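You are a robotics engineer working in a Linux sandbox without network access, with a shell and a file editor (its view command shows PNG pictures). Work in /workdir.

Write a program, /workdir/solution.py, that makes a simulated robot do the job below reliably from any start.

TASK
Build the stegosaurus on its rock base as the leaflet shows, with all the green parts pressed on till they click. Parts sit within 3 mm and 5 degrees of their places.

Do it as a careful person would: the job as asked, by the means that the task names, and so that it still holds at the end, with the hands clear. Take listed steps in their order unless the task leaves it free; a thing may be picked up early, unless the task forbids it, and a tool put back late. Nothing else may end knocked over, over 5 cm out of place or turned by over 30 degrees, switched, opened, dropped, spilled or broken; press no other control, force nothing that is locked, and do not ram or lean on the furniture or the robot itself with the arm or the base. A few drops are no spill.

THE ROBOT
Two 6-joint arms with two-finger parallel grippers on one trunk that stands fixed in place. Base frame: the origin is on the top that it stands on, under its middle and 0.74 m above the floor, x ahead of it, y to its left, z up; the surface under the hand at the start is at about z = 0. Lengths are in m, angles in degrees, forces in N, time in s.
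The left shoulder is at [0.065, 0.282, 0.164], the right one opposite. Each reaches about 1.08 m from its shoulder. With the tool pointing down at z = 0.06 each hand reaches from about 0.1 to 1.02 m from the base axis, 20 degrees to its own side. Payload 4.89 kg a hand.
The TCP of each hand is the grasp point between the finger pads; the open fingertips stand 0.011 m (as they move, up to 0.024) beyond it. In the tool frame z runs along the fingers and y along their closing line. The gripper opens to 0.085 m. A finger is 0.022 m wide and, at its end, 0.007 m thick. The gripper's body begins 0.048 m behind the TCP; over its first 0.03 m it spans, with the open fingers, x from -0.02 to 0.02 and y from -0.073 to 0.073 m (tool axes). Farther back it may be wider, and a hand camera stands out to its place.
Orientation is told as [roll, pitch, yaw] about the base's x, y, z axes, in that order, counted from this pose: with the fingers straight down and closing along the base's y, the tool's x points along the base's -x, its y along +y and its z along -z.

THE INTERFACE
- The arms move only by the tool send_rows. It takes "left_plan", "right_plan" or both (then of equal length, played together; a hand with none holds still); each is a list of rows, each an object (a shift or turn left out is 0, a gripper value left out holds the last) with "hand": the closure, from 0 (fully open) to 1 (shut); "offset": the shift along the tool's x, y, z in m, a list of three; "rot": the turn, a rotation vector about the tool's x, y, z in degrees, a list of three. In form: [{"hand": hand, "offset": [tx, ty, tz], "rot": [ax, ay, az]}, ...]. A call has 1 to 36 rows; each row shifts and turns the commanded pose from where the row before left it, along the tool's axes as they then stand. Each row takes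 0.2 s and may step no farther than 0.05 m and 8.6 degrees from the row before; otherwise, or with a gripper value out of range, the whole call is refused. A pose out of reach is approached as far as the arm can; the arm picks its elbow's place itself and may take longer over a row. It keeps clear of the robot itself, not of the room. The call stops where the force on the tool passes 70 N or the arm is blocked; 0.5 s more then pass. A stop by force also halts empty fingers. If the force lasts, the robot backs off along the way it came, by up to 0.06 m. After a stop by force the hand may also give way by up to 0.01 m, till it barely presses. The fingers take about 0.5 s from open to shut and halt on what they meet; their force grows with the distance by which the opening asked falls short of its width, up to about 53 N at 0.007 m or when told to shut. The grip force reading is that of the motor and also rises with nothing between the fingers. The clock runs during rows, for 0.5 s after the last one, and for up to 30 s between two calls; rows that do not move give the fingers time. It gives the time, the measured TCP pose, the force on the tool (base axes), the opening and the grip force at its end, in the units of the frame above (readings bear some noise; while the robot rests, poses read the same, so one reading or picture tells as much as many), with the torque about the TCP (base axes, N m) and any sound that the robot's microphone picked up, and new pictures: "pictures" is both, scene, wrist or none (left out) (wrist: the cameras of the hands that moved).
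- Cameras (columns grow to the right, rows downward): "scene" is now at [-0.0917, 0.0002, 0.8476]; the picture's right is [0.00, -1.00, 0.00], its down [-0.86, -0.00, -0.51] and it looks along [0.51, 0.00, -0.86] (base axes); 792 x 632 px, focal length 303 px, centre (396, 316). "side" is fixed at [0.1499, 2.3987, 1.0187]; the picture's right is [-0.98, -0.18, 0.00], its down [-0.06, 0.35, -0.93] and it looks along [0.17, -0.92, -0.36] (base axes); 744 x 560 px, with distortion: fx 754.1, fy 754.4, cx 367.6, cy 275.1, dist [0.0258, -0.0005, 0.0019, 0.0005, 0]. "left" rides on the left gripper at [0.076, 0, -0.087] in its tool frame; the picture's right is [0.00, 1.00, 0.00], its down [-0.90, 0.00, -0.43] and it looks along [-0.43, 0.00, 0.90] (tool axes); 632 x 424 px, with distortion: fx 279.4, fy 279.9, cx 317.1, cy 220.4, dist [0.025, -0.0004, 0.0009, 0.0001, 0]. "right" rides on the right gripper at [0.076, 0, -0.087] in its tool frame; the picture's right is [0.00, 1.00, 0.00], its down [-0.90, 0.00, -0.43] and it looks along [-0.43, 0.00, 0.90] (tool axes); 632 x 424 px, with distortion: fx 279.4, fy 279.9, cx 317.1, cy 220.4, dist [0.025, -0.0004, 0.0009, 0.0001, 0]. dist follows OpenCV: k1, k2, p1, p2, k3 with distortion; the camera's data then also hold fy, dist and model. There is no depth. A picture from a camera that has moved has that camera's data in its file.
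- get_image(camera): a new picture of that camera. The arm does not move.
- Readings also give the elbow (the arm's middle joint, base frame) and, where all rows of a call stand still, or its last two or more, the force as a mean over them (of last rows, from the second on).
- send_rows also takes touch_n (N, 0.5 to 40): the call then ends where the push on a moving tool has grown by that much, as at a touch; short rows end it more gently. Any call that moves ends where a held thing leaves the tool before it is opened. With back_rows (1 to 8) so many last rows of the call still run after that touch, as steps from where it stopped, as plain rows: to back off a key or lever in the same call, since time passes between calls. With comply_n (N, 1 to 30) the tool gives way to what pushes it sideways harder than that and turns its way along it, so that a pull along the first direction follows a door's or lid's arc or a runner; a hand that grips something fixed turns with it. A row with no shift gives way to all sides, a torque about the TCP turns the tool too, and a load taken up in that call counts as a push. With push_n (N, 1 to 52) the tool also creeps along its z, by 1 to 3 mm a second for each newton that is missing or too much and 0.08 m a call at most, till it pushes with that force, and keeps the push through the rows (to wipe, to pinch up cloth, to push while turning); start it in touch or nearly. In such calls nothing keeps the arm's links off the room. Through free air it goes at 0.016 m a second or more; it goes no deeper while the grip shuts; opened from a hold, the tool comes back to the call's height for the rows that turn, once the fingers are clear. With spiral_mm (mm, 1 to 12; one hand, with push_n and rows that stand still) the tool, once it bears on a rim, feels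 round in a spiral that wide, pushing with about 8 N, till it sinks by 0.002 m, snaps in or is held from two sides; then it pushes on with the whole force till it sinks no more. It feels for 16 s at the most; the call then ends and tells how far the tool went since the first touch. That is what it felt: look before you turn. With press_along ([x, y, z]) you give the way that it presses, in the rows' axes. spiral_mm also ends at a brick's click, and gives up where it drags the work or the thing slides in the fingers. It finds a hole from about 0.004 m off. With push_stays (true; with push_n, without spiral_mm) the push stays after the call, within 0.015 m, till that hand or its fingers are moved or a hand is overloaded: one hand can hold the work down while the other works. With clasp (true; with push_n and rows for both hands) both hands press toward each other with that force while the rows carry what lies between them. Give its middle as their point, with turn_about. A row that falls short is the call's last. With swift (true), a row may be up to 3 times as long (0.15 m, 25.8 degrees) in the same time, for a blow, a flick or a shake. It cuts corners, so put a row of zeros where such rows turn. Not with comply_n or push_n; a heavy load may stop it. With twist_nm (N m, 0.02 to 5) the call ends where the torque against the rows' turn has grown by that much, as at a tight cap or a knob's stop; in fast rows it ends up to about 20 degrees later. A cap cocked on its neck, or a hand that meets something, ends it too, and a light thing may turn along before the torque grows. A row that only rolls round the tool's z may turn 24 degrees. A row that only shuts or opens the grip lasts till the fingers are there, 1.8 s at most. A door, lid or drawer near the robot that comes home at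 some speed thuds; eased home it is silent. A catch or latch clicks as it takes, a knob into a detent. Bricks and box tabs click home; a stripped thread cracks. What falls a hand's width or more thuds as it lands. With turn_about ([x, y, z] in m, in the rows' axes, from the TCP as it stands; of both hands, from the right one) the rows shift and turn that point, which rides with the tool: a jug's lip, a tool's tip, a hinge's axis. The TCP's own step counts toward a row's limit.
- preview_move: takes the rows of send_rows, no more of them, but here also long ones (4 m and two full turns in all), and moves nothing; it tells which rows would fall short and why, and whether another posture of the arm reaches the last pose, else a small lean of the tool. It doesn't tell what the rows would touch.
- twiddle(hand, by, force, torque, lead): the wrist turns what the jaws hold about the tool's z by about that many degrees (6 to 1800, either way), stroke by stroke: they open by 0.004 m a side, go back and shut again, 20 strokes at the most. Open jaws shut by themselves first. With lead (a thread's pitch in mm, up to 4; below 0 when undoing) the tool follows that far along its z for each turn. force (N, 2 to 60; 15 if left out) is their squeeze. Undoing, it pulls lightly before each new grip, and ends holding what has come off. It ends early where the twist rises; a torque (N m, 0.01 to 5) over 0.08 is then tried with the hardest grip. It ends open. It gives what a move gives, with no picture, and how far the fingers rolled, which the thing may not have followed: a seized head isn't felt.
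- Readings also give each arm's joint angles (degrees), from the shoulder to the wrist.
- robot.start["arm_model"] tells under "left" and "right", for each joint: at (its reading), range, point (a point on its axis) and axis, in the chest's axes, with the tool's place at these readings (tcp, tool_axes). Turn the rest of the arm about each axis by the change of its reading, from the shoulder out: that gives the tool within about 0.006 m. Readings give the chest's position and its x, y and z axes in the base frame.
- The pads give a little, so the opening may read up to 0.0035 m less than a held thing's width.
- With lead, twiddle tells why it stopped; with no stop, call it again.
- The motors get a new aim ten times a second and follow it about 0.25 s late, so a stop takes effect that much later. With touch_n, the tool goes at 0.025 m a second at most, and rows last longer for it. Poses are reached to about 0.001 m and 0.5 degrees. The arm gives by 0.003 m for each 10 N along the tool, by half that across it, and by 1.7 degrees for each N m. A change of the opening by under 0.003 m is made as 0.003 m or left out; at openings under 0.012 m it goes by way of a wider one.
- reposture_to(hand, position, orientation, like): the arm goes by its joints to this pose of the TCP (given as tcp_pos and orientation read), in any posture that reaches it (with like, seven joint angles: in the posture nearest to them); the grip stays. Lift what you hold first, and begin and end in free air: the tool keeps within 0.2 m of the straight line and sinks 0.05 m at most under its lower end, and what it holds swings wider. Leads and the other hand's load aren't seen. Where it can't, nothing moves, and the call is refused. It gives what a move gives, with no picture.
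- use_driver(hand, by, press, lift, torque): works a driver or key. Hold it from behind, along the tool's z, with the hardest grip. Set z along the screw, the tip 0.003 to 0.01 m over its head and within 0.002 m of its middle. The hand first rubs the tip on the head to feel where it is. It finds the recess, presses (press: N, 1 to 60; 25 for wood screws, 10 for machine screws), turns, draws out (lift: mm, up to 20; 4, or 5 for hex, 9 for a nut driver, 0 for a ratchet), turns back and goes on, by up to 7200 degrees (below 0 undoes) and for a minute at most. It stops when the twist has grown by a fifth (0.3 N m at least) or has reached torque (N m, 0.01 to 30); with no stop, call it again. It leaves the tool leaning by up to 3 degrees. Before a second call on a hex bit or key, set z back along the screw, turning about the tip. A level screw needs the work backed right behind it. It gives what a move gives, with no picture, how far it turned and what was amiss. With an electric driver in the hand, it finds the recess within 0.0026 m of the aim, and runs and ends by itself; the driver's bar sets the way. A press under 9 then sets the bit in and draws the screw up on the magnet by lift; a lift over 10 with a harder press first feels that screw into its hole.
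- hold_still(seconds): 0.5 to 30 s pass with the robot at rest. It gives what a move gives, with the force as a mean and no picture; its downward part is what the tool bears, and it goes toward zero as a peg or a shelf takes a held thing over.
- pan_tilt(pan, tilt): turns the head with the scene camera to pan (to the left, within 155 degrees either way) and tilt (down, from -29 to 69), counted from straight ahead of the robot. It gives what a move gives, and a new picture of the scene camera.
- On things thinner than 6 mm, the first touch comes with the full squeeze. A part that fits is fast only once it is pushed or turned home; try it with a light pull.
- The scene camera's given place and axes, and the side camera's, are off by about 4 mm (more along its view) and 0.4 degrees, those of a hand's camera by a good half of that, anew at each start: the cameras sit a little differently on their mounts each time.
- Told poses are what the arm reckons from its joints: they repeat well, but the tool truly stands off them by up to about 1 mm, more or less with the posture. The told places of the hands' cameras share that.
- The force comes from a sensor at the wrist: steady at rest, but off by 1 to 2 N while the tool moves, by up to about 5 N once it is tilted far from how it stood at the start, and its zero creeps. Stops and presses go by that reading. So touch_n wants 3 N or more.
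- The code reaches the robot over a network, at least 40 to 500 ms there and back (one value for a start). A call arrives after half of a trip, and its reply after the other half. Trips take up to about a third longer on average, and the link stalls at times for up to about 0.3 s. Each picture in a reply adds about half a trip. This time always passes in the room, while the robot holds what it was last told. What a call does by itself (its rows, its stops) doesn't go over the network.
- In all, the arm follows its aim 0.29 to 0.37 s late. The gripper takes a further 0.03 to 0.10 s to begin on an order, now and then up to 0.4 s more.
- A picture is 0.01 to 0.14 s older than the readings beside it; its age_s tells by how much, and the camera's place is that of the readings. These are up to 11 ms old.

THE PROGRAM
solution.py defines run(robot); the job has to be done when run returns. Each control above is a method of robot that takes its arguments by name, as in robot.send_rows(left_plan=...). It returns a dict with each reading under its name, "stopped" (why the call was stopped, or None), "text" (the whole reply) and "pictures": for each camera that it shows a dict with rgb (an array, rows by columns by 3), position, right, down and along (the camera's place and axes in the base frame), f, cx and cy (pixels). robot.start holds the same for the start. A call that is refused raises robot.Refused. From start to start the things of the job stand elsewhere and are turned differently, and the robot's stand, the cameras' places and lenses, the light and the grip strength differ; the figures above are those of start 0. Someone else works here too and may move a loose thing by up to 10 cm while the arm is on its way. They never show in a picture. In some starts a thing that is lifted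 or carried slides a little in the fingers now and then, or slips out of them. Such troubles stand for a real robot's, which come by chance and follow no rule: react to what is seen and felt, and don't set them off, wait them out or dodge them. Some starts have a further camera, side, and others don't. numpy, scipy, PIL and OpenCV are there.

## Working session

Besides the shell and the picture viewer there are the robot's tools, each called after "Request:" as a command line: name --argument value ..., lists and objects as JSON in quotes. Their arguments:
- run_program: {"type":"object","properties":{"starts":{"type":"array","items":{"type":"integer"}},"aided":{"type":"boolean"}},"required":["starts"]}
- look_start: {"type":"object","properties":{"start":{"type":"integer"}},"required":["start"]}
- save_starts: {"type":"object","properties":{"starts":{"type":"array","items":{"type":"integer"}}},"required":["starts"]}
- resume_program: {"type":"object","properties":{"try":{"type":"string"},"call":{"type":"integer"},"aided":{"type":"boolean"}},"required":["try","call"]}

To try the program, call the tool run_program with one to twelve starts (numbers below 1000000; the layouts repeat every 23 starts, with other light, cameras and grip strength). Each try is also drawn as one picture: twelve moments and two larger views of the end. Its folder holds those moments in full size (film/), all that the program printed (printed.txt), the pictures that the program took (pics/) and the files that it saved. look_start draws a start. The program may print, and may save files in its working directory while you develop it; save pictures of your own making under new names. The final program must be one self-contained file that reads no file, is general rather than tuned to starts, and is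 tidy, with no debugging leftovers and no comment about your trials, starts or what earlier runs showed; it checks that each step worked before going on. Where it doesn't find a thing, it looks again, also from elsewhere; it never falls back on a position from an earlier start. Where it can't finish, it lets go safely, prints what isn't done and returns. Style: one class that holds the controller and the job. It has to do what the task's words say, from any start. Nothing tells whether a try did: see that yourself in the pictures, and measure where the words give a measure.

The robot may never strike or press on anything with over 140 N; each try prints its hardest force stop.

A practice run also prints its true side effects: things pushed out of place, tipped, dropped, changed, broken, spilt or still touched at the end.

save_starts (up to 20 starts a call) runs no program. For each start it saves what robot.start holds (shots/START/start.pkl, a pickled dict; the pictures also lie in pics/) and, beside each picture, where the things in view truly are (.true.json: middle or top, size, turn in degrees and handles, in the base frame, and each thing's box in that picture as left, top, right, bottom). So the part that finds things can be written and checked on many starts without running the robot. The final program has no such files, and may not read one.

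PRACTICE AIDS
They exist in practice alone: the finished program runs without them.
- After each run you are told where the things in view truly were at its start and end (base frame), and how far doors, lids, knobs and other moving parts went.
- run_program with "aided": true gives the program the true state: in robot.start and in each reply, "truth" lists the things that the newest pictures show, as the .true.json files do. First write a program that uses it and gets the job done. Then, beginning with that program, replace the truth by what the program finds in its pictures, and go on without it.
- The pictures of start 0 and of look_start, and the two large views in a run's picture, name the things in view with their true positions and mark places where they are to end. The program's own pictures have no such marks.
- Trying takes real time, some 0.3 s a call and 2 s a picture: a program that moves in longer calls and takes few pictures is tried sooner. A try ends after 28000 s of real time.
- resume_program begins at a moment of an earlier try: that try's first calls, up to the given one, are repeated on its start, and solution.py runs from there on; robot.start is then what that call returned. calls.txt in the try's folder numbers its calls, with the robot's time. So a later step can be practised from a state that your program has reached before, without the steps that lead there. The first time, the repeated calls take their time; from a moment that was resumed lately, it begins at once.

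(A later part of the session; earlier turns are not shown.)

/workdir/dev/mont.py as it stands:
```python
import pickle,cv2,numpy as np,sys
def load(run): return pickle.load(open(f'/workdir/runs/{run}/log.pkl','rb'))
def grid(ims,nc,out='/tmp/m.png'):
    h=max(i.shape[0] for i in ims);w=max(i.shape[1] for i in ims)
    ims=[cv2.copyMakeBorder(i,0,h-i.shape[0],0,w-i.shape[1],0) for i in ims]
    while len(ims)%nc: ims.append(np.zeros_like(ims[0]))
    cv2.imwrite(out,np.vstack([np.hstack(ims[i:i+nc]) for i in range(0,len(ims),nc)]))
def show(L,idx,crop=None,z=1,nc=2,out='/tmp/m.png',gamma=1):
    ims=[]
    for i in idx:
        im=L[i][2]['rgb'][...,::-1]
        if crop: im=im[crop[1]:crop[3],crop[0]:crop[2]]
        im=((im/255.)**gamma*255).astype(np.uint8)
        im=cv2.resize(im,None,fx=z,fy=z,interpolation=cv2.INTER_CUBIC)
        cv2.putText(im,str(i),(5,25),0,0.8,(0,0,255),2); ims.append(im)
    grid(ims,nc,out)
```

```bash
cd /workdir && sed -n 880,1213p dev/core.py; cat dev/tail.py dev/exp.py dev/mk.sh dev/show.sh
```

```text
        after = self.tool(hand) @ frame(z=-70)
        self.move(hand, after, frame(420 - after[0, 3], z=30) @ after)
        self.park(hand)
        self.find_leaflet()

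    # ------------------------------------------------------------ taking a part

    def find_on_table(self, hand, kind):
        """A standing part of a kind, and a view of it from close by."""
        for overview in chain([None], self.surveys(hand)):
            if overview:
                self.take_stock(overview)
            for _ in range(4):
                guesses = [thing for thing in self.loose if thing.kind == kind
                           or "leg" in kind and "leg" in thing.kind and thing.range > 300]
                if not guesses:
                    break
                guess = min(guesses, key=lambda thing: (thing.kind != kind, -thing.share))
                x, y, _ = middle(guess)
                yaw = (90 if KIT[kind].period == 180 else unframe(guess.pose)[5]) - KIT[kind].grip.turn
                view = self.look(hand, *self.route(hand, frame(max(x, 300), y, 120, yaw=yaw) @ DOWN), opening=STROKE)
                self.forget(guess)
                self.take_stock(view)
                for part in self.loose:
                    if part.kind == kind and part.share > SEEN and norm(middle(part) - middle(guess)) < 22:
                        return part, view
        raise RuntimeError(f"no standing {kind} is to be seen")

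    def find_in_rack(self, hand, kind):
        """A part of a kind in the rack, and a view of it."""
        model = KIT[kind]
        for shift in (0, 40, -40):
            x, y, _, _, _, yaw = unframe(self.rack.pose @ frame(shift))
            goal = frame(x, y, 130, yaw=wrap(yaw - 90, 180)) @ DOWN
            view = self.look(hand, *self.route(hand, goal), opening=STROKE)
            if self.search(self.rack, [view], ON_TABLE) < 0.45:
                self.locate(self.rack, self.surveys(hand))
                continue
            parts = [Record(kind=kind, pose=self.rack.pose @ place) for place in RACK_SLOTS]
            if model.colour:
                mask = colour_mask(view, model.colour)
                parts = [part for part in parts if mask[silhouette(view, model.solids, part.pose)].mean() > 0.4]
            for part in parts:
                part.share = self.fit(part, [view], (0.5, 0.5, 0.3, 1, 1, 1), (3, 2))
            if parts and max(part.share for part in parts) > SEEN:
                return max(parts, key=lambda part: part.share), view
        raise RuntimeError(f"no {kind} is to be seen in the rack")

    def grasp(self, part, lean):
        """The tool's pose for taking a standing part."""
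        grip = KIT[part.kind].grip
        x, y, z = apply(part.pose, (grip.x, 0, grip.tip + 11 * np.sin(np.radians(abs(lean)))))
        return frame(x, y, z, pitch=lean, yaw=unframe(part.pose)[5] - grip.turn) @ frame(z=reach(grip.width)) @ DOWN

    def choose_grasp(self, hand, part, above):
        """The lean and opening with which the hand gets at a part best."""
        options = []
        for lean in (0, 15, -15, 30, -30):
            for margin in (14, 9):
                opening = KIT[part.kind].grip.width + margin
                gap = self.clearance(self.grasp(part, lean), opening, part)
                options.append((min(gap, 2) - 0.03 * abs(lean) + 0.02 * margin, lean, opening))
        for _, lean, opening in sorted(options, reverse=True):
            grasp = self.grasp(part, lean)
            if self.reaches(hand, above @ grasp, frame(-3, z=-3) @ grasp, frame(z=70) @ grasp):
                return lean, opening
        raise RuntimeError(f"the {part.kind} is out of reach")

    def take(self, step):
        hand, model = step.hand, KIT[step.kind]
        on_table = from_table(step.kind)
        part, view = (self.find_on_table if on_table else self.find_in_rack)(hand, step.kind)
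        if on_table and self.room(hand, self.grasp(part, 0)) < 5 and self.better_place() is not None:
            raise RuntimeError("the leaflet is in the way")
        if model.period == 180 and (inv(part.pose) @ self.built["base"].pose)[0, 0] < 0:
            part.pose = part.pose @ frame(yaw=180)
        above = frame(z=model.corners[:, 2].max() - model.grip.tip + 10)
        lean, opening = self.choose_grasp(hand, part, above)
        close = self.look(hand, above @ self.grasp(part, lean), opening=opening)
        spread = ON_TABLE if on_table else ON_MODEL
        self.fit(part, [view, close], spread, (3, 2))
        if self.agreement(part, close) < 0.4:
            self.forget(part)
            raise RuntimeError(f"the {step.kind} is no longer where it was")
        grasp = self.grasp(part, lean)
        self.move(hand, above @ grasp)
        if self.move(hand, grasp, stride=10, touch_n=6) and (self.tool(hand) - grasp)[2, 3] > 3:
            raise RuntimeError(f"the fingers met something on their way to the {step.kind}")
        self.grip(hand, 0)
        self.forget(part)
        if not -4 < self.opening(hand) - model.grip.width < 3:
            self.grip(hand, opening)
            raise RuntimeError(f"the fingers did not close on the {step.kind}")
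        part.origin, part.pose = part.pose, inv(self.tool(hand)) @ part.pose
        self.held[hand] = part
        self.move(hand, frame(z=15) @ self.tool(hand), stride=6)

    # ------------------------------------------------------------ holding the model

    def give_aid(self, hand, aid):
        """Has the hand hold the model as a step needs it, or wait aside."""
        if self.aid[hand] != aid:
            self.withdraw(hand)
        if aid is None:
            self.park(hand)
        elif self.aid[hand] is None:
            self.park(OTHER[hand])
            (self.hold_head if aid == "head" else self.hold_down)(hand, aid)

    def approach_model(self, hand, name, pose, opening):
        """Brings the hand to a pose relative to a part of the model, and measures that part from there."""
        for _ in range(3):
            view = self.look(hand, *self.route(hand, self.built[name].pose @ pose), opening=opening)
            if self.measure_model(name, [view]):
                return upright(self.built[name].pose)
            self.find_model(hand)
        raise RuntimeError(f"the {name} is not to be seen on the model")

    def hold_down(self, hand, force):
        side = SIDE[hand]
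        spot = frame(side * 40, 0, 31, pitch=side * 15) @ frame(z=reach(0) + 4, yaw=90 + 90 * side) @ DOWN
        back = self.approach_model(hand, "back", frame(z=45) @ spot, 0)
        self.aid[hand] = force
        self.move(hand, back @ spot, stride=15)
        self.push(hand, 8, 2)
        if abs((self.tool(hand) - back @ spot)[2, 3] + 5) > 4:
            raise RuntimeError("the fingers missed the model's back")
        self.push(hand, force, 1.6, push_stays=True)

    def hold_head(self, hand, aid):
        neck = self.approach_model(hand, "neck", frame(-73, 0, 70) @ frame(pitch=-20) @ DOWN, 45)
        head = neck @ inv(self.built["neck"].place) @ self.built["head"].place
        for lean in (50, 45, 40, 35, 30):
            flatter = head @ head_grip(lean + 4)
            if self.room(hand, flatter @ frame(z=-55)) > 5 and self.reaches(hand, flatter @ frame(z=-55), flatter):
                break
        grip = head @ head_grip(lean)
        self.aid[hand] = aid
        self.move(hand, grip @ frame(z=-55))
        self.move(hand, grip, stride=10, touch_n=5)
        self.grip(hand, 0)
        if abs(self.opening(hand) - KIT["head"].grip.width) > 4:
            raise RuntimeError("the fingers missed the model's head")

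    def withdraw(self, hand):
        if self.aid[hand] == "head":
            self.grip(hand, 45)
            self.move(hand, self.tool(hand) @ frame(z=-60), stride=15)
        elif self.aid[hand]:
            self.move(hand, frame(z=55) @ self.tool(hand), stride=6)
        self.aid[hand] = None

    # ------------------------------------------------------------ fitting a part

    def measure_load(self, hand, views, doubtful):
        """Finds how the part sits in the fingers, where it may have slid."""
        part = self.held[hand]
        gripped = part.pose
        share, fitted = self.fit(part, views, IN_HAND), part.pose
        # Too little of a thin part shows between the fingers to search widely without cause.
        if share < 0.6 and (doubtful or from_table(part.kind)):
            guesses = [frame(z=z + 15, pitch=pitch) @ frame(z=-15) @ gripped
                       for pitch, z in product((0, 10, -10, 20, -20), (0, 4, 8))]
            if self.fit_best(part, views, SLID, guesses, enough=0.75) < max(0.6, share + 0.15):
                part.pose = fitted

    def aim(self, step, doubtful):
        """Measures the held part and its seat from both sides; returns the seat's pose."""
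        hand, part, parent = step.hand, self.held[step.hand], self.built[step.parent]
        for _ in range(3):
            seat = upright(parent.pose @ step.seat)
            spots = [seat @ frame(y=side * 40) @ inv(part.pose) for side in (1, -1)]
            spots.sort(key=lambda spot: norm((spot - self.tool(hand))[:2, 3]))
            lift = frame(z=self.flying_height(hand, *spots) - spots[0][2, 3])
            views = [self.look(hand, *self.route(hand, lift @ spots[0])), self.look(hand, lift @ spots[1])]
            self.measure_load(hand, views, doubtful)
            if self.measure_model(step.parent, views):
                seat = upright(parent.pose @ step.seat)
                self.move(hand, lift @ seat @ inv(part.pose))
                return seat
            if self.aid[OTHER[hand]] is None:
                self.find_model(hand)
        raise RuntimeError(f"the {step.parent} is not to be seen on the model")

    def insert(self, hand, seat, depth, spiral):
        """Lowers the held part onto its seat and feels it in; returns whether it went in."""
        part = self.held[hand]

        def gap():
            return (self.tool(hand) @ part.pose - seat)[2, 3]

        self.move(hand, frame(z=depth + 2.5) @ seat @ inv(part.pose), stride=12, still=1, touch_n=5)
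        self.push(hand, 6, 0.4 * depth + 0.4)
        touch = gap()
        if touch < -4:
            raise RuntimeError(f"the {part.kind} met no seat")
        if 2.8 < touch < depth - 2.8:
            self.push(hand, 9, 1.6)
        found = gap() <= 2.8 or self.push(hand, 8, 0.6, spiral_mm=spiral)
        if found and KIT[part.kind].colour == "green":
            if not self.clicked:
                self.push(hand, 26 if gap() <= 2.8 else 18, 2)
            return self.clicked or gap() < max(touch - 1, depth - 1.5)
        if found and gap() > 2.5:
            self.push(hand, 9, 1.6)
        if found and gap() < max(depth - 4, touch - depth + 2.5):
            return True
        if touch > depth + 1.5:
            part.pose = frame(z=touch - depth) @ part.pose
        return False

    def let_go(self, hand):
        part = self.held[hand]
        self.push(hand, 1, 1.4)
        self.held[hand] = None
        self.grip(hand, KIT[part.kind].grip.width + 9)
        return part

    def press_home(self, step):
        """Presses a green part from above with shut fingers until it clicks."""
        hand, part, model = step.hand, self.built[step.name], KIT[step.kind]
        top = part.pose @ frame(model.grip.x, 0, model.corners[:, 2].max() + reach(0), yaw=-model.grip.turn) @ DOWN
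        self.rise(hand, top[2, 3] + 15 - self.tool(hand)[2, 3])
        self.move(hand, frame(z=15) @ top, opening=0, still=3)
        self.move(hand, frame(z=8) @ top)
        self.push(hand, 8, 2.4)
        if -4 < (self.tool(hand) - top)[2, 3] < 7:
            for force in (30, 40, 51):
                if not self.clicked:
                    self.push(hand, force, 1.8)
        self.push(hand, 1, 1.6)

    def inspect(self, step):
        """Looks whether a part sits on its seat."""
        hand, part, parent = step.hand, self.built[step.name], self.built[step.parent]
        self.rise(hand, self.flying_height(hand, self.tool(hand), self.tool(hand)) - self.tool(hand)[2, 3])
        over = self.tool(hand)
        for side in (1, -1):
            view = self.look(hand, frame(*parent.pose[:3, 1] * side * 40) @ over)
            if self.measure_model(step.parent, [view]):
                share = self.fit(part, [view], ON_MODEL)
                error = unframe(inv(parent.pose @ step.seat) @ part.pose)
                self.follow(parent)
                if share > 0.4 and norm(error[:3]) < 3 and norm(error[3:]) < 5:
                    return True
        return False

    def attach(self, step):
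        hand, green = step.hand, KIT[step.kind].colour == "green"
        self.clicked = False
        for spiral in (3, 4, 5, 6):
            seat = self.aim(step, spiral > 4)
            if self.insert(hand, seat, step.depth, spiral):
                break
            self.push(hand, 1, 1)
            self.rise(hand, step.depth + 8)
        else:
            raise RuntimeError(f"the {step.name} does not go in")
        part = self.built[step.name] = self.let_go(hand)
        part.pose, part.place = seat, self.built[step.parent].place @ step.seat
        for _ in range(3):
            if green and not self.clicked:
                self.press_home(step)
            if self.inspect(step) and (self.clicked or not green):
                return
        del self.built[step.name]
        raise RuntimeError(f"the {step.name} is not fast on its seat")

    # ------------------------------------------------------------ the whole job

    def put_back(self, hand):
        """Sets the held part down where it was taken from."""
        part = self.held[hand]
        spot = upright(part.origin)
        self.move(hand, *self.route(hand, frame(z=15) @ spot @ inv(part.pose)))
        if from_table(part.kind):
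            self.move(hand, frame(z=-6) @ spot @ inv(part.pose), stride=5, touch_n=4)
        else:
            self.insert(hand, spot, 5, 3)
        self.let_go(hand).pose = spot
        if from_table(part.kind):
            self.loose.append(part)

    def stand_down(self):
        """Frees both hands and takes them out of the way."""
        for hand in SIDE:
            self.withdraw(hand)
            if self.held[hand] and self.opening(hand) < KIT[self.held[hand].kind].grip.width - 4:
                self.held[hand] = None
            self.rise(hand, 20)
            if self.held[hand]:
                self.put_back(hand)
            self.park(hand)

    def do(self, step):
        for attempt in range(4):
            try:
                self.withdraw(step.hand)
                self.give_aid(OTHER[step.hand], step.aid)
                self.take(step)
                return self.attach(step)
            except RuntimeError as trouble:
                print(f"{step.name}, attempt {attempt + 1}: {trouble}")
                self.stand_down()
                self.make_room()
        raise RuntimeError(f"the {step.name} could not be fitted")

    def tidy(self):
        """Takes the hands clear and sees that the leaflet stands where it stood."""
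        self.stand_down()
        self.find_leaflet()
        for _ in range(3):
            error = unframe(inv(self.leaflet.home) @ self.leaflet.pose)
            if norm(error[:2]) < 20 and abs(error[5]) < 6:
                return
            self.slide_leaflet(self.leaflet.home)

    def build(self):
        self.prepare()
        for each in STEPS:
            self.do(each)

    def run(self):
        for task in (self.build, self.tidy):
            try:
                task()
            except (RuntimeError, self.robot.Refused) as trouble:
                print(f"Stopped: {trouble}")
        missing = [each.name for each in STEPS if each.name not in self.built]
        print("Not fitted: " + ", ".join(missing) if missing else "The stegosaurus is built.")


def run(robot):
    Builder(robot).run()


import pickle, time, warnings
np.set_printoptions(suppress=True,precision=2,linewidth=170)
class Rec:
    def __init__(s,r,n=0): s._r=r; s.n=n; s.start=r.start; s.Refused=r.Refused
    def __getattr__(s,k):
        f=getattr(s._r,k)
        def g(**a):
            s.n+=1; return f(**a)
        return g
class Dev(Builder):
    quiet=0; seat=np.eye(4)
    def say(s,*a): print('[%d %.0f]'%(s.robot.n,s.reply['time']),*a)
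    def fit(s,thing,views,spread,radii=(5,3,2),calibrate=False):
        p0=thing.pose; r=super().fit(thing,views,spread,radii,calibrate)
        if not s.quiet and spread[0]!=.5 and spread[3]<8: s.say('  fit',thing.kind,'held' if thing is s.held[views[0].hand] else 'agree' if spread[0]==.3 else '','%.2f'%r,unframe(thing.pose),'d',unframe(inv(p0)@thing.pose),unframe(s.mount_error[views[0].hand]) if calibrate else '')
        return r
    def fit_best(s,thing,views,spread,*a,**k):
        q=s.quiet; s.quiet=1; p0=thing.pose; r=super().fit_best(thing,views,spread,*a,**k); s.quiet=q
        if not q: s.say('  best',thing.kind,'held' if thing is s.held[views[0].hand] else '','%.2f'%r,unframe(thing.pose),'d',unframe(inv(p0)@thing.pose))
        return r
    def take_stock(s,v):
        s.quiet=1; super().take_stock(v); s.quiet=0
        s.say('  stock','; '.join('%s %s %.2f r%d'%(t.kind,unframe(t.pose)[[0,1,5]].round(),t.share,t.range) for t in s.loose))
    def send(s,hand,rows,**o):
        try: return super().send(hand,rows,**o)
        finally:
            extra=[l for l in s.reply['text'].split('\n') if not l.startswith(('stops so far','left_','right_','time','chest','head pan','left joints','right joints'))]
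            if extra: s.say('  TEXT',hand,' | '.join(extra))
    def push(s,hand,force,seconds,**o):
        r=super().push(hand,force,seconds,**o)
        d=unframe(inv(s.seat)@s.tool(hand)@s.held[hand].pose) if s.held[hand] else unframe(s.tool(hand)@DOWN)
        s.say('  ','spiral' if 'spiral_mm' in o else 'push',hand,force,d,'F',s.reply[hand+'_wrist_force'],'open %.1f'%s.opening(hand)); return r
    def insert(s,hand,seat,*a): s.seat=seat; return super().insert(hand,seat,*a)
    def choose_grasp(s,*a):
        r=super().choose_grasp(*a); s.say('  grasp',r,'gap %.1f'%s.clearance(s.grasp(a[1],r[0]),r[1],a[1])); return r
    def slide_leaflet(s,g): s.say('SLIDE',unframe(s.leaflet.pose),unframe(g)); super().slide_leaflet(g)
    def view_of(s,name):
        v=super().view_of(name)
        pickle.dump(({k:x for k,x in s.reply.items() if k!='pictures'},s.reply['pictures'][name]),open('v%03d_%s.pkl'%(s.robot.n,name),'wb'))
        return v
    def do(s,st):
        s.save(st.name); s.say('=====',st.name); super().do(st)
    def save(s,name):
        d={k:v for k,v in vars(s).items() if k not in('robot','reply')}; d['start']={k:v for k,v in s.start.items() if k!='pictures'}
        pickle.dump((d,s.robot.n),open(name.replace(' ','_')+'.pkl','wb'))
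    @classmethod
    def resume(c,robot,f):
        s=c.__new__(c); d,n=pickle.load(open('/workdir/runs/'+f+'.pkl','rb')); vars(s).update(d); s.robot=Rec(robot,n); s.reply=robot.start; return s
import builtins
_log=open('log.txt','w')
def print(*a):
    builtins.print(*a,file=_log,flush=True)
    if not str(a[0]).startswith('['): builtins.print(*a)
def run(robot):
    t=time.time(); b=Dev(Rec(robot)); b.run(); print('real %.0f s'%(time.time()-t))
cd /workdir; cat dev/core.py dev/tail.py dev/exp.py > solution.py; python3 -c "import solution"
# usage: show.sh run [from-pattern]
awk -v p="$2" 'p==""||$0~p{f=1} f' /workdir/runs/$1/log.txt | grep -v "STATE${3:+\|$3}" | sed 's/ M \[.*\]//; s/; the commanded pose.*//; s/  */ /g' | cut -c1-190
```

```bash
cd /workdir && sh dev/mk.sh; rm -f log.txt; ls
```

```text
dev
pics
runs
shots
solution.py
start0
```

Request:
run_program --starts '[19,16,8,20]'

```text
start 19: the program ran to its end; ended at 513 s after 374 calls; force stops 0; side effects: none; picture: runs/024_start19/film.png
truly, at the start (base frame, m): rock base middle [0.505, -0.043, 0.011], turned 58.0 degrees; model belly middle [0.536, -0.351, 0.016], turned 84.0 degrees; red back plate middle [0.593, 0.312, 0.03], turned 108.0 degrees; orange back plate middle [0.567, 0.199, 0.026], turned 108.0 degrees; orange back plate middle [0.52, 0.341, 0.026], turned 108.0 degrees; yellow back plate middle [0.608, 0.265, 0.023], turned 108.0 degrees; pink back plate middle [0.536, 0.293, 0.02], turned 108.0 degrees; yellow back plate middle [0.551, 0.246, 0.023], turned 108.0 degrees; pink back plate middle [0.577, 0.36, 0.02], turned 108.0 degrees; tail spike middle [0.504, 0.388, 0.024], turned 108.0 degrees; tail spike middle [0.561, 0.407, 0.024],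 turned 108.0 degrees; title plaque middle [0.624, 0.218, 0.018], turned 108.0 degrees; thin leg middle [0.659, -0.178, 0.022], turned 102.0 degrees; thin leg middle [0.642, -0.289, 0.022], turned 69.0 degrees; thick leg middle [0.65, -0.338, 0.022], turned 109.0 degrees; thick leg middle [0.534, -0.491, 0.022], turned 90.0 degrees
truly, at the end (base frame, m): rock base middle [0.414, -0.027, 0.011], turned 62.0 degrees; model belly middle [0.536, -0.351, 0.016], turned 84.0 degrees; red back plate middle [0.593, 0.312, 0.03], turned 108.0 degrees; orange back plate middle [0.567, 0.199, 0.026], turned 108.0 degrees; orange back plate middle [0.52, 0.341, 0.026], turned 108.0 degrees; yellow back plate middle [0.608, 0.265, 0.023], turned 108.0 degrees; pink back plate middle [0.536, 0.293, 0.02], turned 108.0 degrees; yellow back plate middle [0.551, 0.246, 0.023], turned 108.0 degrees; pink back plate middle [0.577, 0.36, 0.02], turned 108.0 degrees; tail spike middle [0.504, 0.388, 0.024], turned 108.0 degrees; tail spike middle [0.561, 0.407, 0.024], turned 108.0 degrees; title plaque middle [0.452, -0.049, 0.019], turned 62.0 degrees; thin leg middle [0.659, -0.178, 0.022], turned 102.0 degrees; thin leg middle [0.642, -0.289, 0.022], turned 69.0 degrees; thick leg middle [0.65, -0.338, 0.022], turned 109.0 degrees; thick leg middle [0.534, -0.491, 0.022], turned 90.0 degrees
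first front leg, attempt 1: no standing thin leg is to be seen
first front leg, attempt 2: no standing thin leg is to be seen
first front leg, attempt 3: no standing thin leg is to be seen
first front leg, attempt 4: no standing thin leg is to be seen
Stopped: the first front leg could not be fitted
Not fitted: first front leg, second front leg, first hind leg, second hind leg, belly, back, neck, tail, head, front orange plate, red plate, hind orange plate, pink neck plate, yellow neck plate, yellow tail plate, pink tail plate, inner spike, outer spike
real 457 s

start 16: the program ran to its end; ended at 579 s after 359 calls; force stops 0; side effects: none; picture: runs/024_start16/film.png
truly, at the start (base frame, m): rock base middle [0.456, -0.039, 0.011], turned 57.0 degrees; model belly middle [0.543, -0.37, 0.016], turned 86.0 degrees; red back plate middle [0.524, 0.27, 0.03], turned 80.0 degrees; orange back plate middle [0.447, 0.182, 0.026], turned 80.0 degrees; orange back plate middle [0.473, 0.33, 0.026], turned 80.0 degrees; yellow back plate middle [0.515, 0.221, 0.023], turned 80.0 degrees; pink back plate middle [0.465, 0.281, 0.02], turned 80.0 degrees; yellow back plate middle [0.456, 0.232, 0.023], turned 80.0 degrees; pink back plate middle [0.532, 0.32, 0.02], turned 80.0 degrees; tail spike middle [0.482, 0.379, 0.024], turned 80.0 degrees; tail spike middle [0.541, 0.369, 0.024], turned 80.0 degrees; title plaque middle [0.506, 0.172, 0.018], turned 80.0 degrees; thin leg middle [0.62, -0.115, 0.022], turned 56.0 degrees; thin leg middle [0.47, -0.372, 0.022], turned 55.0 degrees; thick leg middle [0.606, -0.181, 0.022], turned 110.0 degrees; thick leg middle [0.53, -0.499, 0.022], turned 99.0 degrees
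truly, at the end (base frame, m): rock base middle [0.455, -0.038, 0.011], turned 57.0 degrees; model belly middle [0.543, -0.37, 0.016], turned 86.0 degrees; red back plate middle [0.524, 0.27, 0.03], turned 80.0 degrees; orange back plate middle [0.447, 0.182, 0.026], turned 80.0 degrees; orange back plate middle [0.473, 0.33, 0.026], turned 80.0 degrees; yellow back plate middle [0.515, 0.221, 0.023], turned 80.0 degrees; pink back plate middle [0.465, 0.281, 0.02], turned 80.0 degrees; yellow back plate middle [0.456, 0.232, 0.023], turned 80.0 degrees; pink back plate middle [0.532, 0.32, 0.02], turned 80.0 degrees; tail spike middle [0.482, 0.379, 0.024], turned 80.0 degrees; tail spike middle [0.541, 0.369, 0.024], turned 80.0 degrees; title plaque middle [0.491, -0.063, 0.019], turned 58.0 degrees; thin leg middle [0.62, -0.115, 0.022], turned 56.0 degrees; thin leg middle [0.47, -0.372, 0.022], turned 55.0 degrees; thick leg middle [0.606, -0.181, 0.022], turned 110.0 degrees; thick leg middle [0.53, -0.499, 0.022], turned 99.0 degrees
first front leg, attempt 1: no standing thin leg is to be seen
first front leg, attempt 2: no standing thin leg is to be seen
first front leg, attempt 3: no standing thin leg is to be seen
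first front leg, attempt 4: no standing thin leg is to be seen
Stopped: the first front leg could not be fitted
Not fitted: first front leg, second front leg, first hind leg, second hind leg, belly, back, neck, tail, head, front orange plate, red plate, hind orange plate, pink neck plate, yellow neck plate, yellow tail plate, pink tail plate, inner spike, outer spike
real 496 s

start 8: the program ran to its end; ended at 410 s after 319 calls; force stops 0; side effects: none; picture: runs/024_start8/film.png
truly, at the start (base frame, m): rock base middle [0.457, -0.031, 0.011], turned 103.0 degrees; model belly middle [0.521, -0.32, 0.016], turned 97.0 degrees; red back plate middle [0.546, 0.286, 0.03], turned 68.0 degrees; orange back plate middle [0.452, 0.216, 0.026], turned 68.0 degrees; orange back plate middle [0.509, 0.355, 0.026], turned 68.0 degrees; yellow back plate middle [0.527, 0.239, 0.023], turned 68.0 degrees; pink back plate middle [0.49, 0.309, 0.02], turned 68.0 degrees; yellow back plate middle [0.471, 0.262, 0.023], turned 68.0 degrees; pink back plate middle [0.565, 0.332, 0.02], turned 68.0 degrees; tail spike middle [0.528, 0.401, 0.024], turned 68.0 degrees; tail spike middle [0.584, 0.378, 0.024], turned 68.0 degrees; title plaque middle [0.508, 0.193, 0.018], turned 68.0 degrees; thin leg middle [0.599, -0.261, 0.022], turned 117.0 degrees; thin leg middle [0.619, -0.379, 0.022], turned 126.0 degrees; thick leg middle [0.648, -0.316, 0.022], turned 83.0 degrees; thick leg middle [0.649, -0.436, 0.022], turned 58.0 degrees
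truly, at the end (base frame, m): rock base middle [0.457, -0.031, 0.011], turned 103.0 degrees; model belly middle [0.521, -0.32, 0.016], turned 97.0 degrees; red back plate middle [0.546, 0.286, 0.03], turned 68.0 degrees; orange back plate middle [0.453, 0.216, 0.026], turned 68.0 degrees; orange back plate middle [0.509, 0.355, 0.026], turned 68.0 degrees; yellow back plate middle [0.527, 0.239, 0.023], turned 68.0 degrees; pink back plate middle [0.49, 0.308, 0.02], turned 68.0 degrees; yellow back plate middle [0.471, 0.262, 0.023], turned 68.0 degrees; pink back plate middle [0.565, 0.332, 0.02], turned 68.0 degrees; tail spike middle [0.528, 0.401, 0.024], turned 68.0 degrees; tail spike middle [0.584, 0.378, 0.024], turned 68.0 degrees; title plaque middle [0.5, -0.021, 0.019], turned 103.0 degrees; thin leg middle [0.599, -0.261, 0.022], turned 117.0 degrees; thin leg middle [0.619, -0.379, 0.022], turned 126.0 degrees; thick leg middle [0.648, -0.316, 0.022], turned 83.0 degrees; thick leg middle [0.649, -0.436, 0.022], turned 58.0 degrees
first front leg, attempt 1: no standing thin leg is to be seen
first front leg, attempt 2: no standing thin leg is to be seen
first front leg, attempt 3: no standing thin leg is to be seen
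first front leg, attempt 4: no standing thin leg is to be seen
Stopped: the first front leg could not be fitted
Not fitted: first front leg, second front leg, first hind leg, second hind leg, belly, back, neck, tail, head, front orange plate, red plate, hind orange plate, pink neck plate, yellow neck plate, yellow tail plate, pink tail plate, inner spike, outer spike
real 388 s

start 20: the program ran to its end; ended at 467 s after 349 calls; force stops 0; side effects: none; picture: runs/024_start20/film.png
truly, at the start (base frame, m): rock base middle [0.513, -0.071, 0.011], turned 57.0 degrees; model belly middle [0.53, -0.339, 0.016], turned 78.0 degrees; red back plate middle [0.627, 0.236, 0.03], turned 101.0 degrees; orange back plate middle [0.586, 0.126, 0.026], turned 101.0 degrees; orange back plate middle [0.559, 0.274, 0.026], turned 101.0 degrees; yellow back plate middle [0.636, 0.186, 0.023], turned 101.0 degrees; pink back plate middle [0.568, 0.225, 0.02], turned 101.0 degrees; yellow back plate middle [0.577, 0.175, 0.023], turned 101.0 degrees; pink back plate middle [0.618, 0.285, 0.02], turned 101.0 degrees; tail spike middle [0.55, 0.323, 0.024], turned 101.0 degrees; tail spike middle [0.609, 0.334, 0.024], turned 101.0 degrees; title plaque middle [0.645, 0.137, 0.018], turned 101.0 degrees; thin leg middle [0.625, -0.243, 0.022], turned 109.0 degrees; thin leg middle [0.658, -0.361, 0.022], turned 107.0 degrees; thick leg middle [0.636, -0.297, 0.022], turned 85.0 degrees; thick leg middle [0.642, -0.464, 0.022], turned 112.0 degrees
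truly, at the end (base frame, m): rock base middle [0.513, -0.071, 0.011], turned 57.0 degrees; model belly middle [0.53, -0.339, 0.016], turned 78.0 degrees; red back plate middle [0.627, 0.236, 0.03], turned 101.0 degrees; orange back plate middle [0.586, 0.126, 0.026], turned 101.0 degrees; orange back plate middle [0.559, 0.274, 0.026], turned 101.0 degrees; yellow back plate middle [0.636, 0.186, 0.023], turned 101.0 degrees; pink back plate middle [0.568, 0.225, 0.02], turned 101.0 degrees; yellow back plate middle [0.577, 0.175, 0.023], turned 101.0 degrees; pink back plate middle [0.618, 0.285, 0.02], turned 101.0 degrees; tail spike middle [0.55, 0.323, 0.024], turned 101.0 degrees; tail spike middle [0.609, 0.334, 0.024], turned 101.0 degrees; title plaque middle [0.549, -0.096, 0.019], turned 57.0 degrees; thin leg middle [0.625, -0.243, 0.022], turned 109.0 degrees; thin leg middle [0.658, -0.361, 0.022], turned 107.0 degrees; thick leg middle [0.636, -0.297, 0.022], turned 85.0 degrees; thick leg middle [0.642, -0.464, 0.022], turned 112.0 degrees
first front leg, attempt 1: no standing thin leg is to be seen
first front leg, attempt 2: no standing thin leg is to be seen
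first front leg, attempt 3: no standing thin leg is to be seen
first front leg, attempt 4: no standing thin leg is to be seen
Stopped: the first front leg could not be fitted
Not fitted: first front leg, second front leg, first hind leg, second hind leg, belly, back, neck, tail, head, front orange plate, red plate, hind orange plate, pink neck plate, yellow neck plate, yellow tail plate, pink tail plate, inner spike, outer spike
real 424 s
```

```bash
cd /workdir && cat dev/off.py; sh dev/show.sh 024_start19 "" "push\|fit " | cut -c1-200 | head -70; ls runs/024_start19 | head -40
```

```text
# offline helpers
import sys,json,pickle,time; sys.path.insert(0,'/workdir/dev'); sys.path.insert(0,'/workdir')
from core import *
from mont import grid
np.set_printoptions(suppress=True,precision=2,linewidth=170)
def pic(run,n):
    j=json.load(open(f'/workdir/runs/{run}/pics/{n}.json'));j['rgb']=cv2.imread(f'/workdir/runs/{run}/pics/{n}.png')[...,::-1];return j
def state(f):
    b=Builder.__new__(Builder);vars(b).update(pickle.load(open(f'/workdir/runs/{f}.pkl','rb'))[0]);return b
def view(b,h,P,opening=85):
    u=unframe(camera_pose(P)@inv(b.mount[h])@DOWN);b.reply={'pictures':{h:P},h+'_opening':opening/1000,h+'_tcp_pos':u[:3]/1000,h+'_orientation':u[3:]};return b.view_of(h)
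def draw(b,v,thing,size=420,gamma=.7):
    pose=v.tool@thing.pose if thing is b.held[v.hand] else thing.pose;m=KIT[thing.kind]
    ix=visible_edges(v,thing.kind,pose,b.blockers(v,thing,pose))[0];al=pixels(v,apply(pose,m.corners));al=np.clip(al,0,[632,424])
    c=(al.min(0)+al.max(0))/2;z=min(7,size/(np.ptp(al,axis=0).max()+16));A=np.array([[z,0,size/2-z*c[0]],[0,z,size/2-z*c[1]]])
    im=cv2.warpAffine(((np.clip(v.image[...,::-1],0,255)/255.)**gamma*255).astype(np.uint8),A,(size,size),flags=cv2.INTER_CUBIC)
    if len(ix):
        at=pixels(v,apply(pose,m.points[ix]));along=unit(pixels(v,apply(pose,m.points[ix]+.1*m.along[ix]))-at);q,n,w=find_edges(v,at,along,2);r=((at-q)*n).sum(1)
        for p,r,w in zip(at,r,w): cv2.circle(im,tuple(((A@[*p,1])*16).astype(int)),16,(255,0,0) if w<.15 else (255,255,255) if abs(r)<.6 else (0,0,255),-1,cv2.LINE_AA,4)
    return im
def rv(b,run,n,h=None):
    import glob
    f=glob.glob('/workdir/runs/%s/v%03d_%s.pkl'%(run,n,h or '*'))[0];h=f.split('_')[-1][:-4]
    r,P=pickle.load(open(f,'rb'));r['pictures']={h:P};b.reply=r;return b.view_of(h)
[5 6] best rack 0.92 [564.66 302.32 0.96 -0.23 0.15 -71.77] d [ -2.44 1.16 0.96 -0.23 0.15 -179.77]
[5 6] best base 0.90 [500.07 -40.67 -0.08 0.4 0.04 58.37] d [-0.54 -0.39 -0.08 0.4 0.04 -1.63]
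[5 6] stock thin leg [ 657. -178. 102.] 0.96 r631; tail [430. 133. 91.] 0.91 r412
[5 6] stock tail [430. 133. 91.] 0.91 r412; thin leg [ 656. -176. 98.] 0.84 r476; thick leg [ 647. -336. 111.] 0.87 r477; thin leg [ 639. -287. 71.] 0.84 r465; thick leg [ 532. -489. 93.] 0.
[7 13] stock tail [430. 133. 91.] 0.91 r412; thick leg [ 647. -336. 111.] 0.87 r477; thin leg [ 639. -287. 71.] 0.84 r465; head [ 427. -355. 73.] 0.90 r433; back [ 431. -258. 87.] 0.94 r406;
[7 13] SLIDE [275. -99. 0. 0. 0. 89.] [306.92 10.46 0. 0. 0. 89. ]
[31 51] best base 0.81 [503.83 -40.71 -1.15 -0.16 -0.37 58.36] d [ 1.94 -3.23 -1.15 -0.16 -0.37 -0.02]
[32 54] best base 0.03 [499.23 -34.39 -2.33 -0.15 -0.36 57.12] d [ 2.96 7.24 -1.18 0. 0.01 -1.23]
[34 58] best base 0.90 [407.97 -24.93 -0.74 0.4 -0.27 62.8 ] d [-0.82 1.86 -0.74 0.4 -0.27 -1.2 ]
[36 64] best base 0.73 [412.21 -25.75 -1.04 -0. -0.42 62.84] d [ 1.21 -4.15 -1.04 -0. -0.42 0.05]
[37 67] best base 0.85 [410.59 -25.91 -1.11 -0.1 -0.11 62.8 ] d [-0.89 1.37 -0.06 -0.1 0.3 -0.05]
[38 70] best base 0.79 [410.04 -27.2 -0.75 -0.3 0.16 62.72] d [-1.39 -0.09 0.36 -0.2 0.28 -0.07]
[39 73] best base 0.84 [411.12 -28.14 -1.08 0.45 0.13 62.9 ] d [-0.35 -1.39 -0.34 0.75 -0.03 0.18]
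[40 76] best base 0.76 [412.1 -28.42 -0.86 0.34 0.18 62.77] d [ 0.19 -1. 0.23 -0.1 0.04 -0.13]
[44 84] best base 0.84 [411.27 -25.55 -1.61 0.32 -0.09 62.47] d [ 1.29 0.78 -1.2 0.23 -0.11 -0.18]
[45 87] best base 0.87 [412.85 -26.27 -0.9 -0.14 -0.05 62.42] d [ 0.09 -1.73 0.71 -0.46 0.04 -0.05]
[46 91] best base 0.81 [412.69 -27.79 -1.8 -0.46 0.14 62.37] d [-1.42 -0.56 -0.9 -0.32 0.19 -0.05]
[47 94] best base 0.80 [411.69 -28.59 -1.07 -0.3 0.07 62.51] d [-1.17 0.51 0.74 0.16 -0.07 0.14]
[48 97] best base 0.87 [410.55 -27.75 -1.43 0.25 0.05 62.49] d [ 0.22 1.4 -0.35 0.54 -0.02 -0.03]
[48 97] ===== plaque
[50 102] best rack 0.78 [563.55 303.1 1.09 -0.12 -0.02 -71.62] d [-1.08 -0.8 1.09 -0.12 -0.02 0.15]
[51 102] grasp (0, 19) gap 4.5
[59 116] best base 0.78 [411.49 -26.74 -0.28 0.12 -0.14 62.51] d [ 0.2 0.29 0.27 0.26 -0.13 -0.11]
[67 132] best base 0.77 [411.08 -27.1 -0.64 0.05 -0.15 62.43] d [-0.51 0.21 -0.35 -0.07 -0.01 -0.08]
[67 132] ===== first front leg
[71 137] stock tail [430. 133. 91.] 0.91 r412; thick leg [ 647. -336. 111.] 0.87 r477; head [ 427. -355. 73.] 0.90 r433; back [ 431. -258. 87.] 0.94 r406; neck [ 333. -235. 101.] 0.96 r417; 
[73 139] stock tail [430. 133. 91.] 0.91 r412; thick leg [ 647. -336. 111.] 0.87 r477; head [ 427. -355. 73.] 0.90 r433; back [ 431. -258. 87.] 0.94 r406; neck [ 333. -235. 101.] 0.96 r417; 
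[75 141] stock tail [430. 133. 91.] 0.91 r412; head [ 427. -355. 73.] 0.90 r433; back [ 431. -258. 87.] 0.94 r406; neck [ 333. -235. 101.] 0.96 r417; belly [ 534. -349. 84.] 0.87 r440; head 
[77 144] stock tail [430. 133. 91.] 0.91 r412; head [ 427. -355. 73.] 0.90 r433; neck [ 333. -235. 101.] 0.96 r417; belly [ 534. -349. 84.] 0.87 r440; thin leg [ 657. -179. 100.] 0.83 r475; 
[79 148] stock tail [430. 133. 91.] 0.91 r412; head [ 427. -355. 73.] 0.90 r433; neck [ 333. -235. 101.] 0.96 r417; belly [ 534. -349. 84.] 0.87 r440; thin leg [ 657. -179. 100.] 0.83 r475; 
[81 149] stock tail [430. 133. 91.] 0.91 r412; head [ 427. -355. 73.] 0.90 r433; neck [ 333. -235. 101.] 0.96 r417; belly [ 534. -349. 84.] 0.87 r440; thick leg [ 649. -338. 110.] 0.87 r477;
[83 152] stock tail [430. 133. 91.] 0.91 r412; head [ 427. -355. 73.] 0.90 r433; neck [ 333. -235. 101.] 0.96 r417; belly [ 534. -349. 84.] 0.87 r440; thick leg [ 649. -338. 110.] 0.87 r477;
[85 154] stock tail [430. 133. 91.] 0.91 r412; head [ 427. -355. 73.] 0.90 r433; neck [ 333. -235. 101.] 0.96 r417; belly [ 534. -349. 84.] 0.87 r440; back [ 432. -260. 87.] 0.89 r406
[87 157] stock tail [430. 133. 91.] 0.91 r412; head [ 427. -355. 73.] 0.90 r433; neck [ 333. -235. 101.] 0.96 r417; belly [ 534. -349. 84.] 0.87 r440; back [ 432. -260. 87.] 0.89 r406; head 
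[89 161] stock tail [430. 133. 91.] 0.91 r412; head [ 427. -355. 73.] 0.90 r433; neck [ 333. -235. 101.] 0.96 r417; belly [ 534. -349. 84.] 0.87 r440; back [ 432. -260. 87.] 0.89 r406; head 
[91 163] stock tail [430. 133. 91.] 0.91 r412; head [ 427. -355. 73.] 0.90 r433; neck [ 333. -235. 101.] 0.96 r417; belly [ 534. -349. 84.] 0.87 r440; back [ 432. -260. 87.] 0.89 r406; head 
[93 165] stock tail [430. 133. 91.] 0.91 r412; head [ 427. -355. 73.] 0.90 r433; neck [ 333. -235. 101.] 0.96 r417; belly [ 534. -349. 84.] 0.87 r440; back [ 432. -260. 87.] 0.89 r406; head 
[95 167] stock tail [430. 133. 91.] 0.91 r412; neck [ 333. -235. 101.] 0.96 r417; back [ 432. -260. 87.] 0.89 r406; thin leg [ 657. -179. 98.] 0.84 r443; thick leg [ 649. -339. 109.] 0.92 r4
[97 170] stock tail [430. 133. 91.] 0.91 r412; neck [ 333. -235. 101.] 0.96 r417; back [ 432. -260. 87.] 0.89 r406; thin leg [ 657. -179. 98.] 0.84 r443; thick leg [ 649. -339. 109.] 0.92 r4
[99 172] stock tail [430. 133. 91.] 0.91 r412; neck [ 333. -235. 101.] 0.96 r417; back [ 432. -260. 87.] 0.89 r406; thick leg [ 649. -339. 109.] 0.92 r424; thick leg [ 533. -492. 91.] 0.89 r
[101 174] stock tail [430. 133. 91.] 0.91 r412; neck [ 333. -235. 101.] 0.96 r417; back [ 432. -260. 87.] 0.89 r406; thick leg [ 533. -492. 91.] 0.89 r445; head [ 428. -357. 73.] 0.79 r430; 
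[103 176] stock tail [430. 133. 91.] 0.91 r412; neck [ 333. -235. 101.] 0.96 r417; back [ 432. -260. 87.] 0.89 r406; head [ 428. -357. 73.] 0.79 r430; belly [ 535. -351. 84.] 0.79 r412
[105 179] stock tail [430. 133. 91.] 0.91 r412; neck [ 333. -235. 101.] 0.96 r417; back [ 432. -260. 87.] 0.89 r406; belly [ 535. -351. 84.] 0.79 r412; thick leg [ 648. -339. 108.] 0.85 r491
[107 182] stock tail [430. 133. 91.] 0.91 r412; neck [ 333. -235. 101.] 0.96 r417; back [ 432. -260. 87.] 0.89 r406; belly [ 535. -351. 84.] 0.79 r412; thick leg [ 648. -339. 108.] 0.85 r491
[109 185] stock tail [430. 133. 91.] 0.91 r412; neck [ 333. -235. 101.] 0.96 r417; back [ 432. -260. 87.] 0.89 r406; belly [ 535. -351. 84.] 0.79 r412; thick leg [ 648. -339. 108.] 0.85 r491
[111 187] stock tail [430. 133. 91.] 0.91 r412; neck [ 333. -235. 101.] 0.96 r417; back [ 432. -260. 87.] 0.89 r406; belly [ 535. -351. 84.] 0.79 r412; head [ 428. -356. 73.] 0.89 r417
[113 190] stock tail [430. 133. 91.] 0.91 r412; neck [ 333. -235. 101.] 0.96 r417; back [ 432. -260. 87.] 0.89 r406; belly [ 535. -351. 84.] 0.79 r412; head [ 428. -356. 73.] 0.89 r417; thin
[115 194] stock tail [430. 133. 91.] 0.91 r412; neck [ 333. -235. 101.] 0.96 r417; back [ 432. -260. 87.] 0.89 r406; belly [ 535. -351. 84.] 0.79 r412; head [ 428. -356. 73.] 0.89 r417; thin
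[117 195] stock tail [430. 133. 91.] 0.91 r412; neck [ 333. -235. 101.] 0.96 r417; back [ 432. -260. 87.] 0.89 r406; belly [ 535. -351. 84.] 0.79 r412; head [ 428. -356. 73.] 0.89 r417; thic
[119 198] stock tail [430. 133. 91.] 0.91 r412; neck [ 333. -235. 101.] 0.96 r417; back [ 432. -260. 87.] 0.89 r406; belly [ 535. -351. 84.] 0.79 r412; head [ 428. -356. 73.] 0.89 r417; thic
[121 201] stock tail [430. 133. 91.] 0.91 r412; neck [ 333. -235. 101.] 0.96 r417; back [ 432. -260. 87.] 0.89 r406; belly [ 535. -351. 84.] 0.79 r412; head [ 428. -356. 73.] 0.89 r417
[123 203] stock tail [430. 133. 91.] 0.91 r412; neck [ 333. -235. 101.] 0.96 r417; back [ 432. -260. 87.] 0.89 r406; belly [ 535. -351. 84.] 0.79 r412; head [ 428. -356. 73.] 0.89 r417; thin
[125 207] stock tail [430. 133. 91.] 0.91 r412; neck [ 333. -235. 101.] 0.96 r417; back [ 432. -260. 87.] 0.89 r406; belly [ 535. -351. 84.] 0.79 r412; head [ 428. -356. 73.] 0.89 r417; thic
[127 209] stock tail [430. 133. 91.] 0.91 r412; neck [ 333. -235. 101.] 0.96 r417; back [ 432. -260. 87.] 0.89 r406; belly [ 535. -351. 84.] 0.79 r412; head [ 428. -356. 73.] 0.89 r417; thic
[129 211] stock tail [430. 133. 91.] 0.91 r412; neck [ 333. -235. 101.] 0.96 r417; back [ 432. -260. 87.] 0.89 r406; belly [ 535. -351. 84.] 0.79 r412; head [ 428. -356. 73.] 0.89 r417; thic
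[131 213] stock tail [430. 133. 91.] 0.91 r412; neck [ 333. -235. 101.] 0.96 r417; back [ 432. -260. 87.] 0.89 r406; belly [ 535. -351. 84.] 0.79 r412; head [ 428. -356. 73.] 0.89 r417
first front leg, attempt 1: no standing thin leg is to be seen
[137 219] SLIDE [297. 2. 0. 0. 0. 89.] [281.83 -7.74 0. 0. 0. 89. ]
[157 246] stock tail [430. 133. 91.] 0.91 r412; neck [ 333. -235. 101.] 0.96 r417; back [ 432. -260. 87.] 0.89 r406; belly [ 535. -351. 84.] 0.79 r412; head [ 428. -356. 73.] 0.89 r417; thin
[159 250] stock tail [430. 133. 91.] 0.91 r412; neck [ 333. -235. 101.] 0.96 r417; back [ 432. -260. 87.] 0.89 r406; belly [ 535. -351. 84.] 0.79 r412; head [ 428. -356. 73.] 0.89 r417; thin
[161 252] stock tail [430. 133. 91.] 0.91 r412; neck [ 333. -235. 101.] 0.96 r417; back [ 432. -260. 87.] 0.89 r406; belly [ 535. -351. 84.] 0.79 r412; head [ 428. -356. 73.] 0.89 r417; thic
[163 254] stock tail [430. 133. 91.] 0.91 r412; neck [ 333. -235. 101.] 0.96 r417; back [ 432. -260. 87.] 0.89 r406; belly [ 535. -351. 84.] 0.79 r412; head [ 428. -356. 73.] 0.89 r417; thic
[165 256] stock tail [430. 133. 91.] 0.91 r412; neck [ 333. -235. 101.] 0.96 r417; back [ 432. -260. 87.] 0.89 r406; belly [ 535. -351. 84.] 0.79 r412; head [ 428. -356. 73.] 0.89 r417
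[167 259] stock tail [430. 133. 91.] 0.91 r412; neck [ 333. -235. 101.] 0.96 r417; back [ 432. -260. 87.] 0.89 r406; belly [ 535. -351. 84.] 0.79 r412; head [ 428. -356. 73.] 0.89 r417; head
[169 263] stock tail [430. 133. 91.] 0.91 r412; neck [ 333. -235. 101.] 0.96 r417; back [ 432. -260. 87.] 0.89 r406; belly [ 535. -351. 84.] 0.79 r412; head [ 428. -356. 73.] 0.89 r417; head
[171 265] stock tail [430. 133. 91.] 0.91 r412; neck [ 333. -235. 101.] 0.96 r417; back [ 432. -260. 87.] 0.89 r406; belly [ 535. -351. 84.] 0.79 r412; head [ 428. -356. 73.] 0.89 r417; head
[173 266] stock tail [430. 133. 91.] 0.91 r412; neck [ 333. -235. 101.] 0.96 r417; back [ 432. -260. 87.] 0.89 r406; belly [ 535. -351. 84.] 0.79 r412; head [ 428. -356. 73.] 0.89 r417; head
[175 269] stock tail [430. 133. 91.] 0.91 r412; neck [ 333. -235. 101.] 0.96 r417; back [ 432. -260. 87.] 0.89 r406; head [ 428. -356. 73.] 0.89 r417; thin leg [ 657. -179. 99.] 0.86 r441; t
[177 272] stock tail [430. 133. 91.] 0.91 r412; neck [ 333. -235. 101.] 0.96 r417; back [ 432. -260. 87.] 0.89 r406; head [ 428. -356. 73.] 0.89 r417; thin leg [ 657. -179. 99.] 0.86 r441; t
[179 274] stock tail [430. 133. 91.] 0.91 r412; neck [ 333. -235. 101.] 0.96 r417; back [ 432. -260. 87.] 0.89 r406; head [ 428. -356. 73.] 0.89 r417; thick leg [ 649. -339. 109.] 0.93 r423;
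calls.txt
film
film.png
first_front_leg.pkl
log.txt
pics
plaque.pkl
printed.txt
solution.py
v001_scene.pkl
v003_left.pkl
v005_right.pkl
v007_right.pkl
v023_scene.pkl
v025_left.pkl
v027_right.pkl
v031_right.pkl
v032_right.pkl
v034_right.pkl
v036_right.pkl
v037_right.pkl
v038_right.pkl
v039_right.pkl
v040_right.pkl
v044_left.pkl
v045_left.pkl
v046_left.pkl
v047_left.pkl
v048_left.pkl
v050_left.pkl
v052_left.pkl
v058_left.pkl
v059_left.pkl
v067_left.pkl
v071_right.pkl
v073_right.pkl
v075_right.pkl
v077_right.pkl
v079_right.pkl
v081_right.pkl
```

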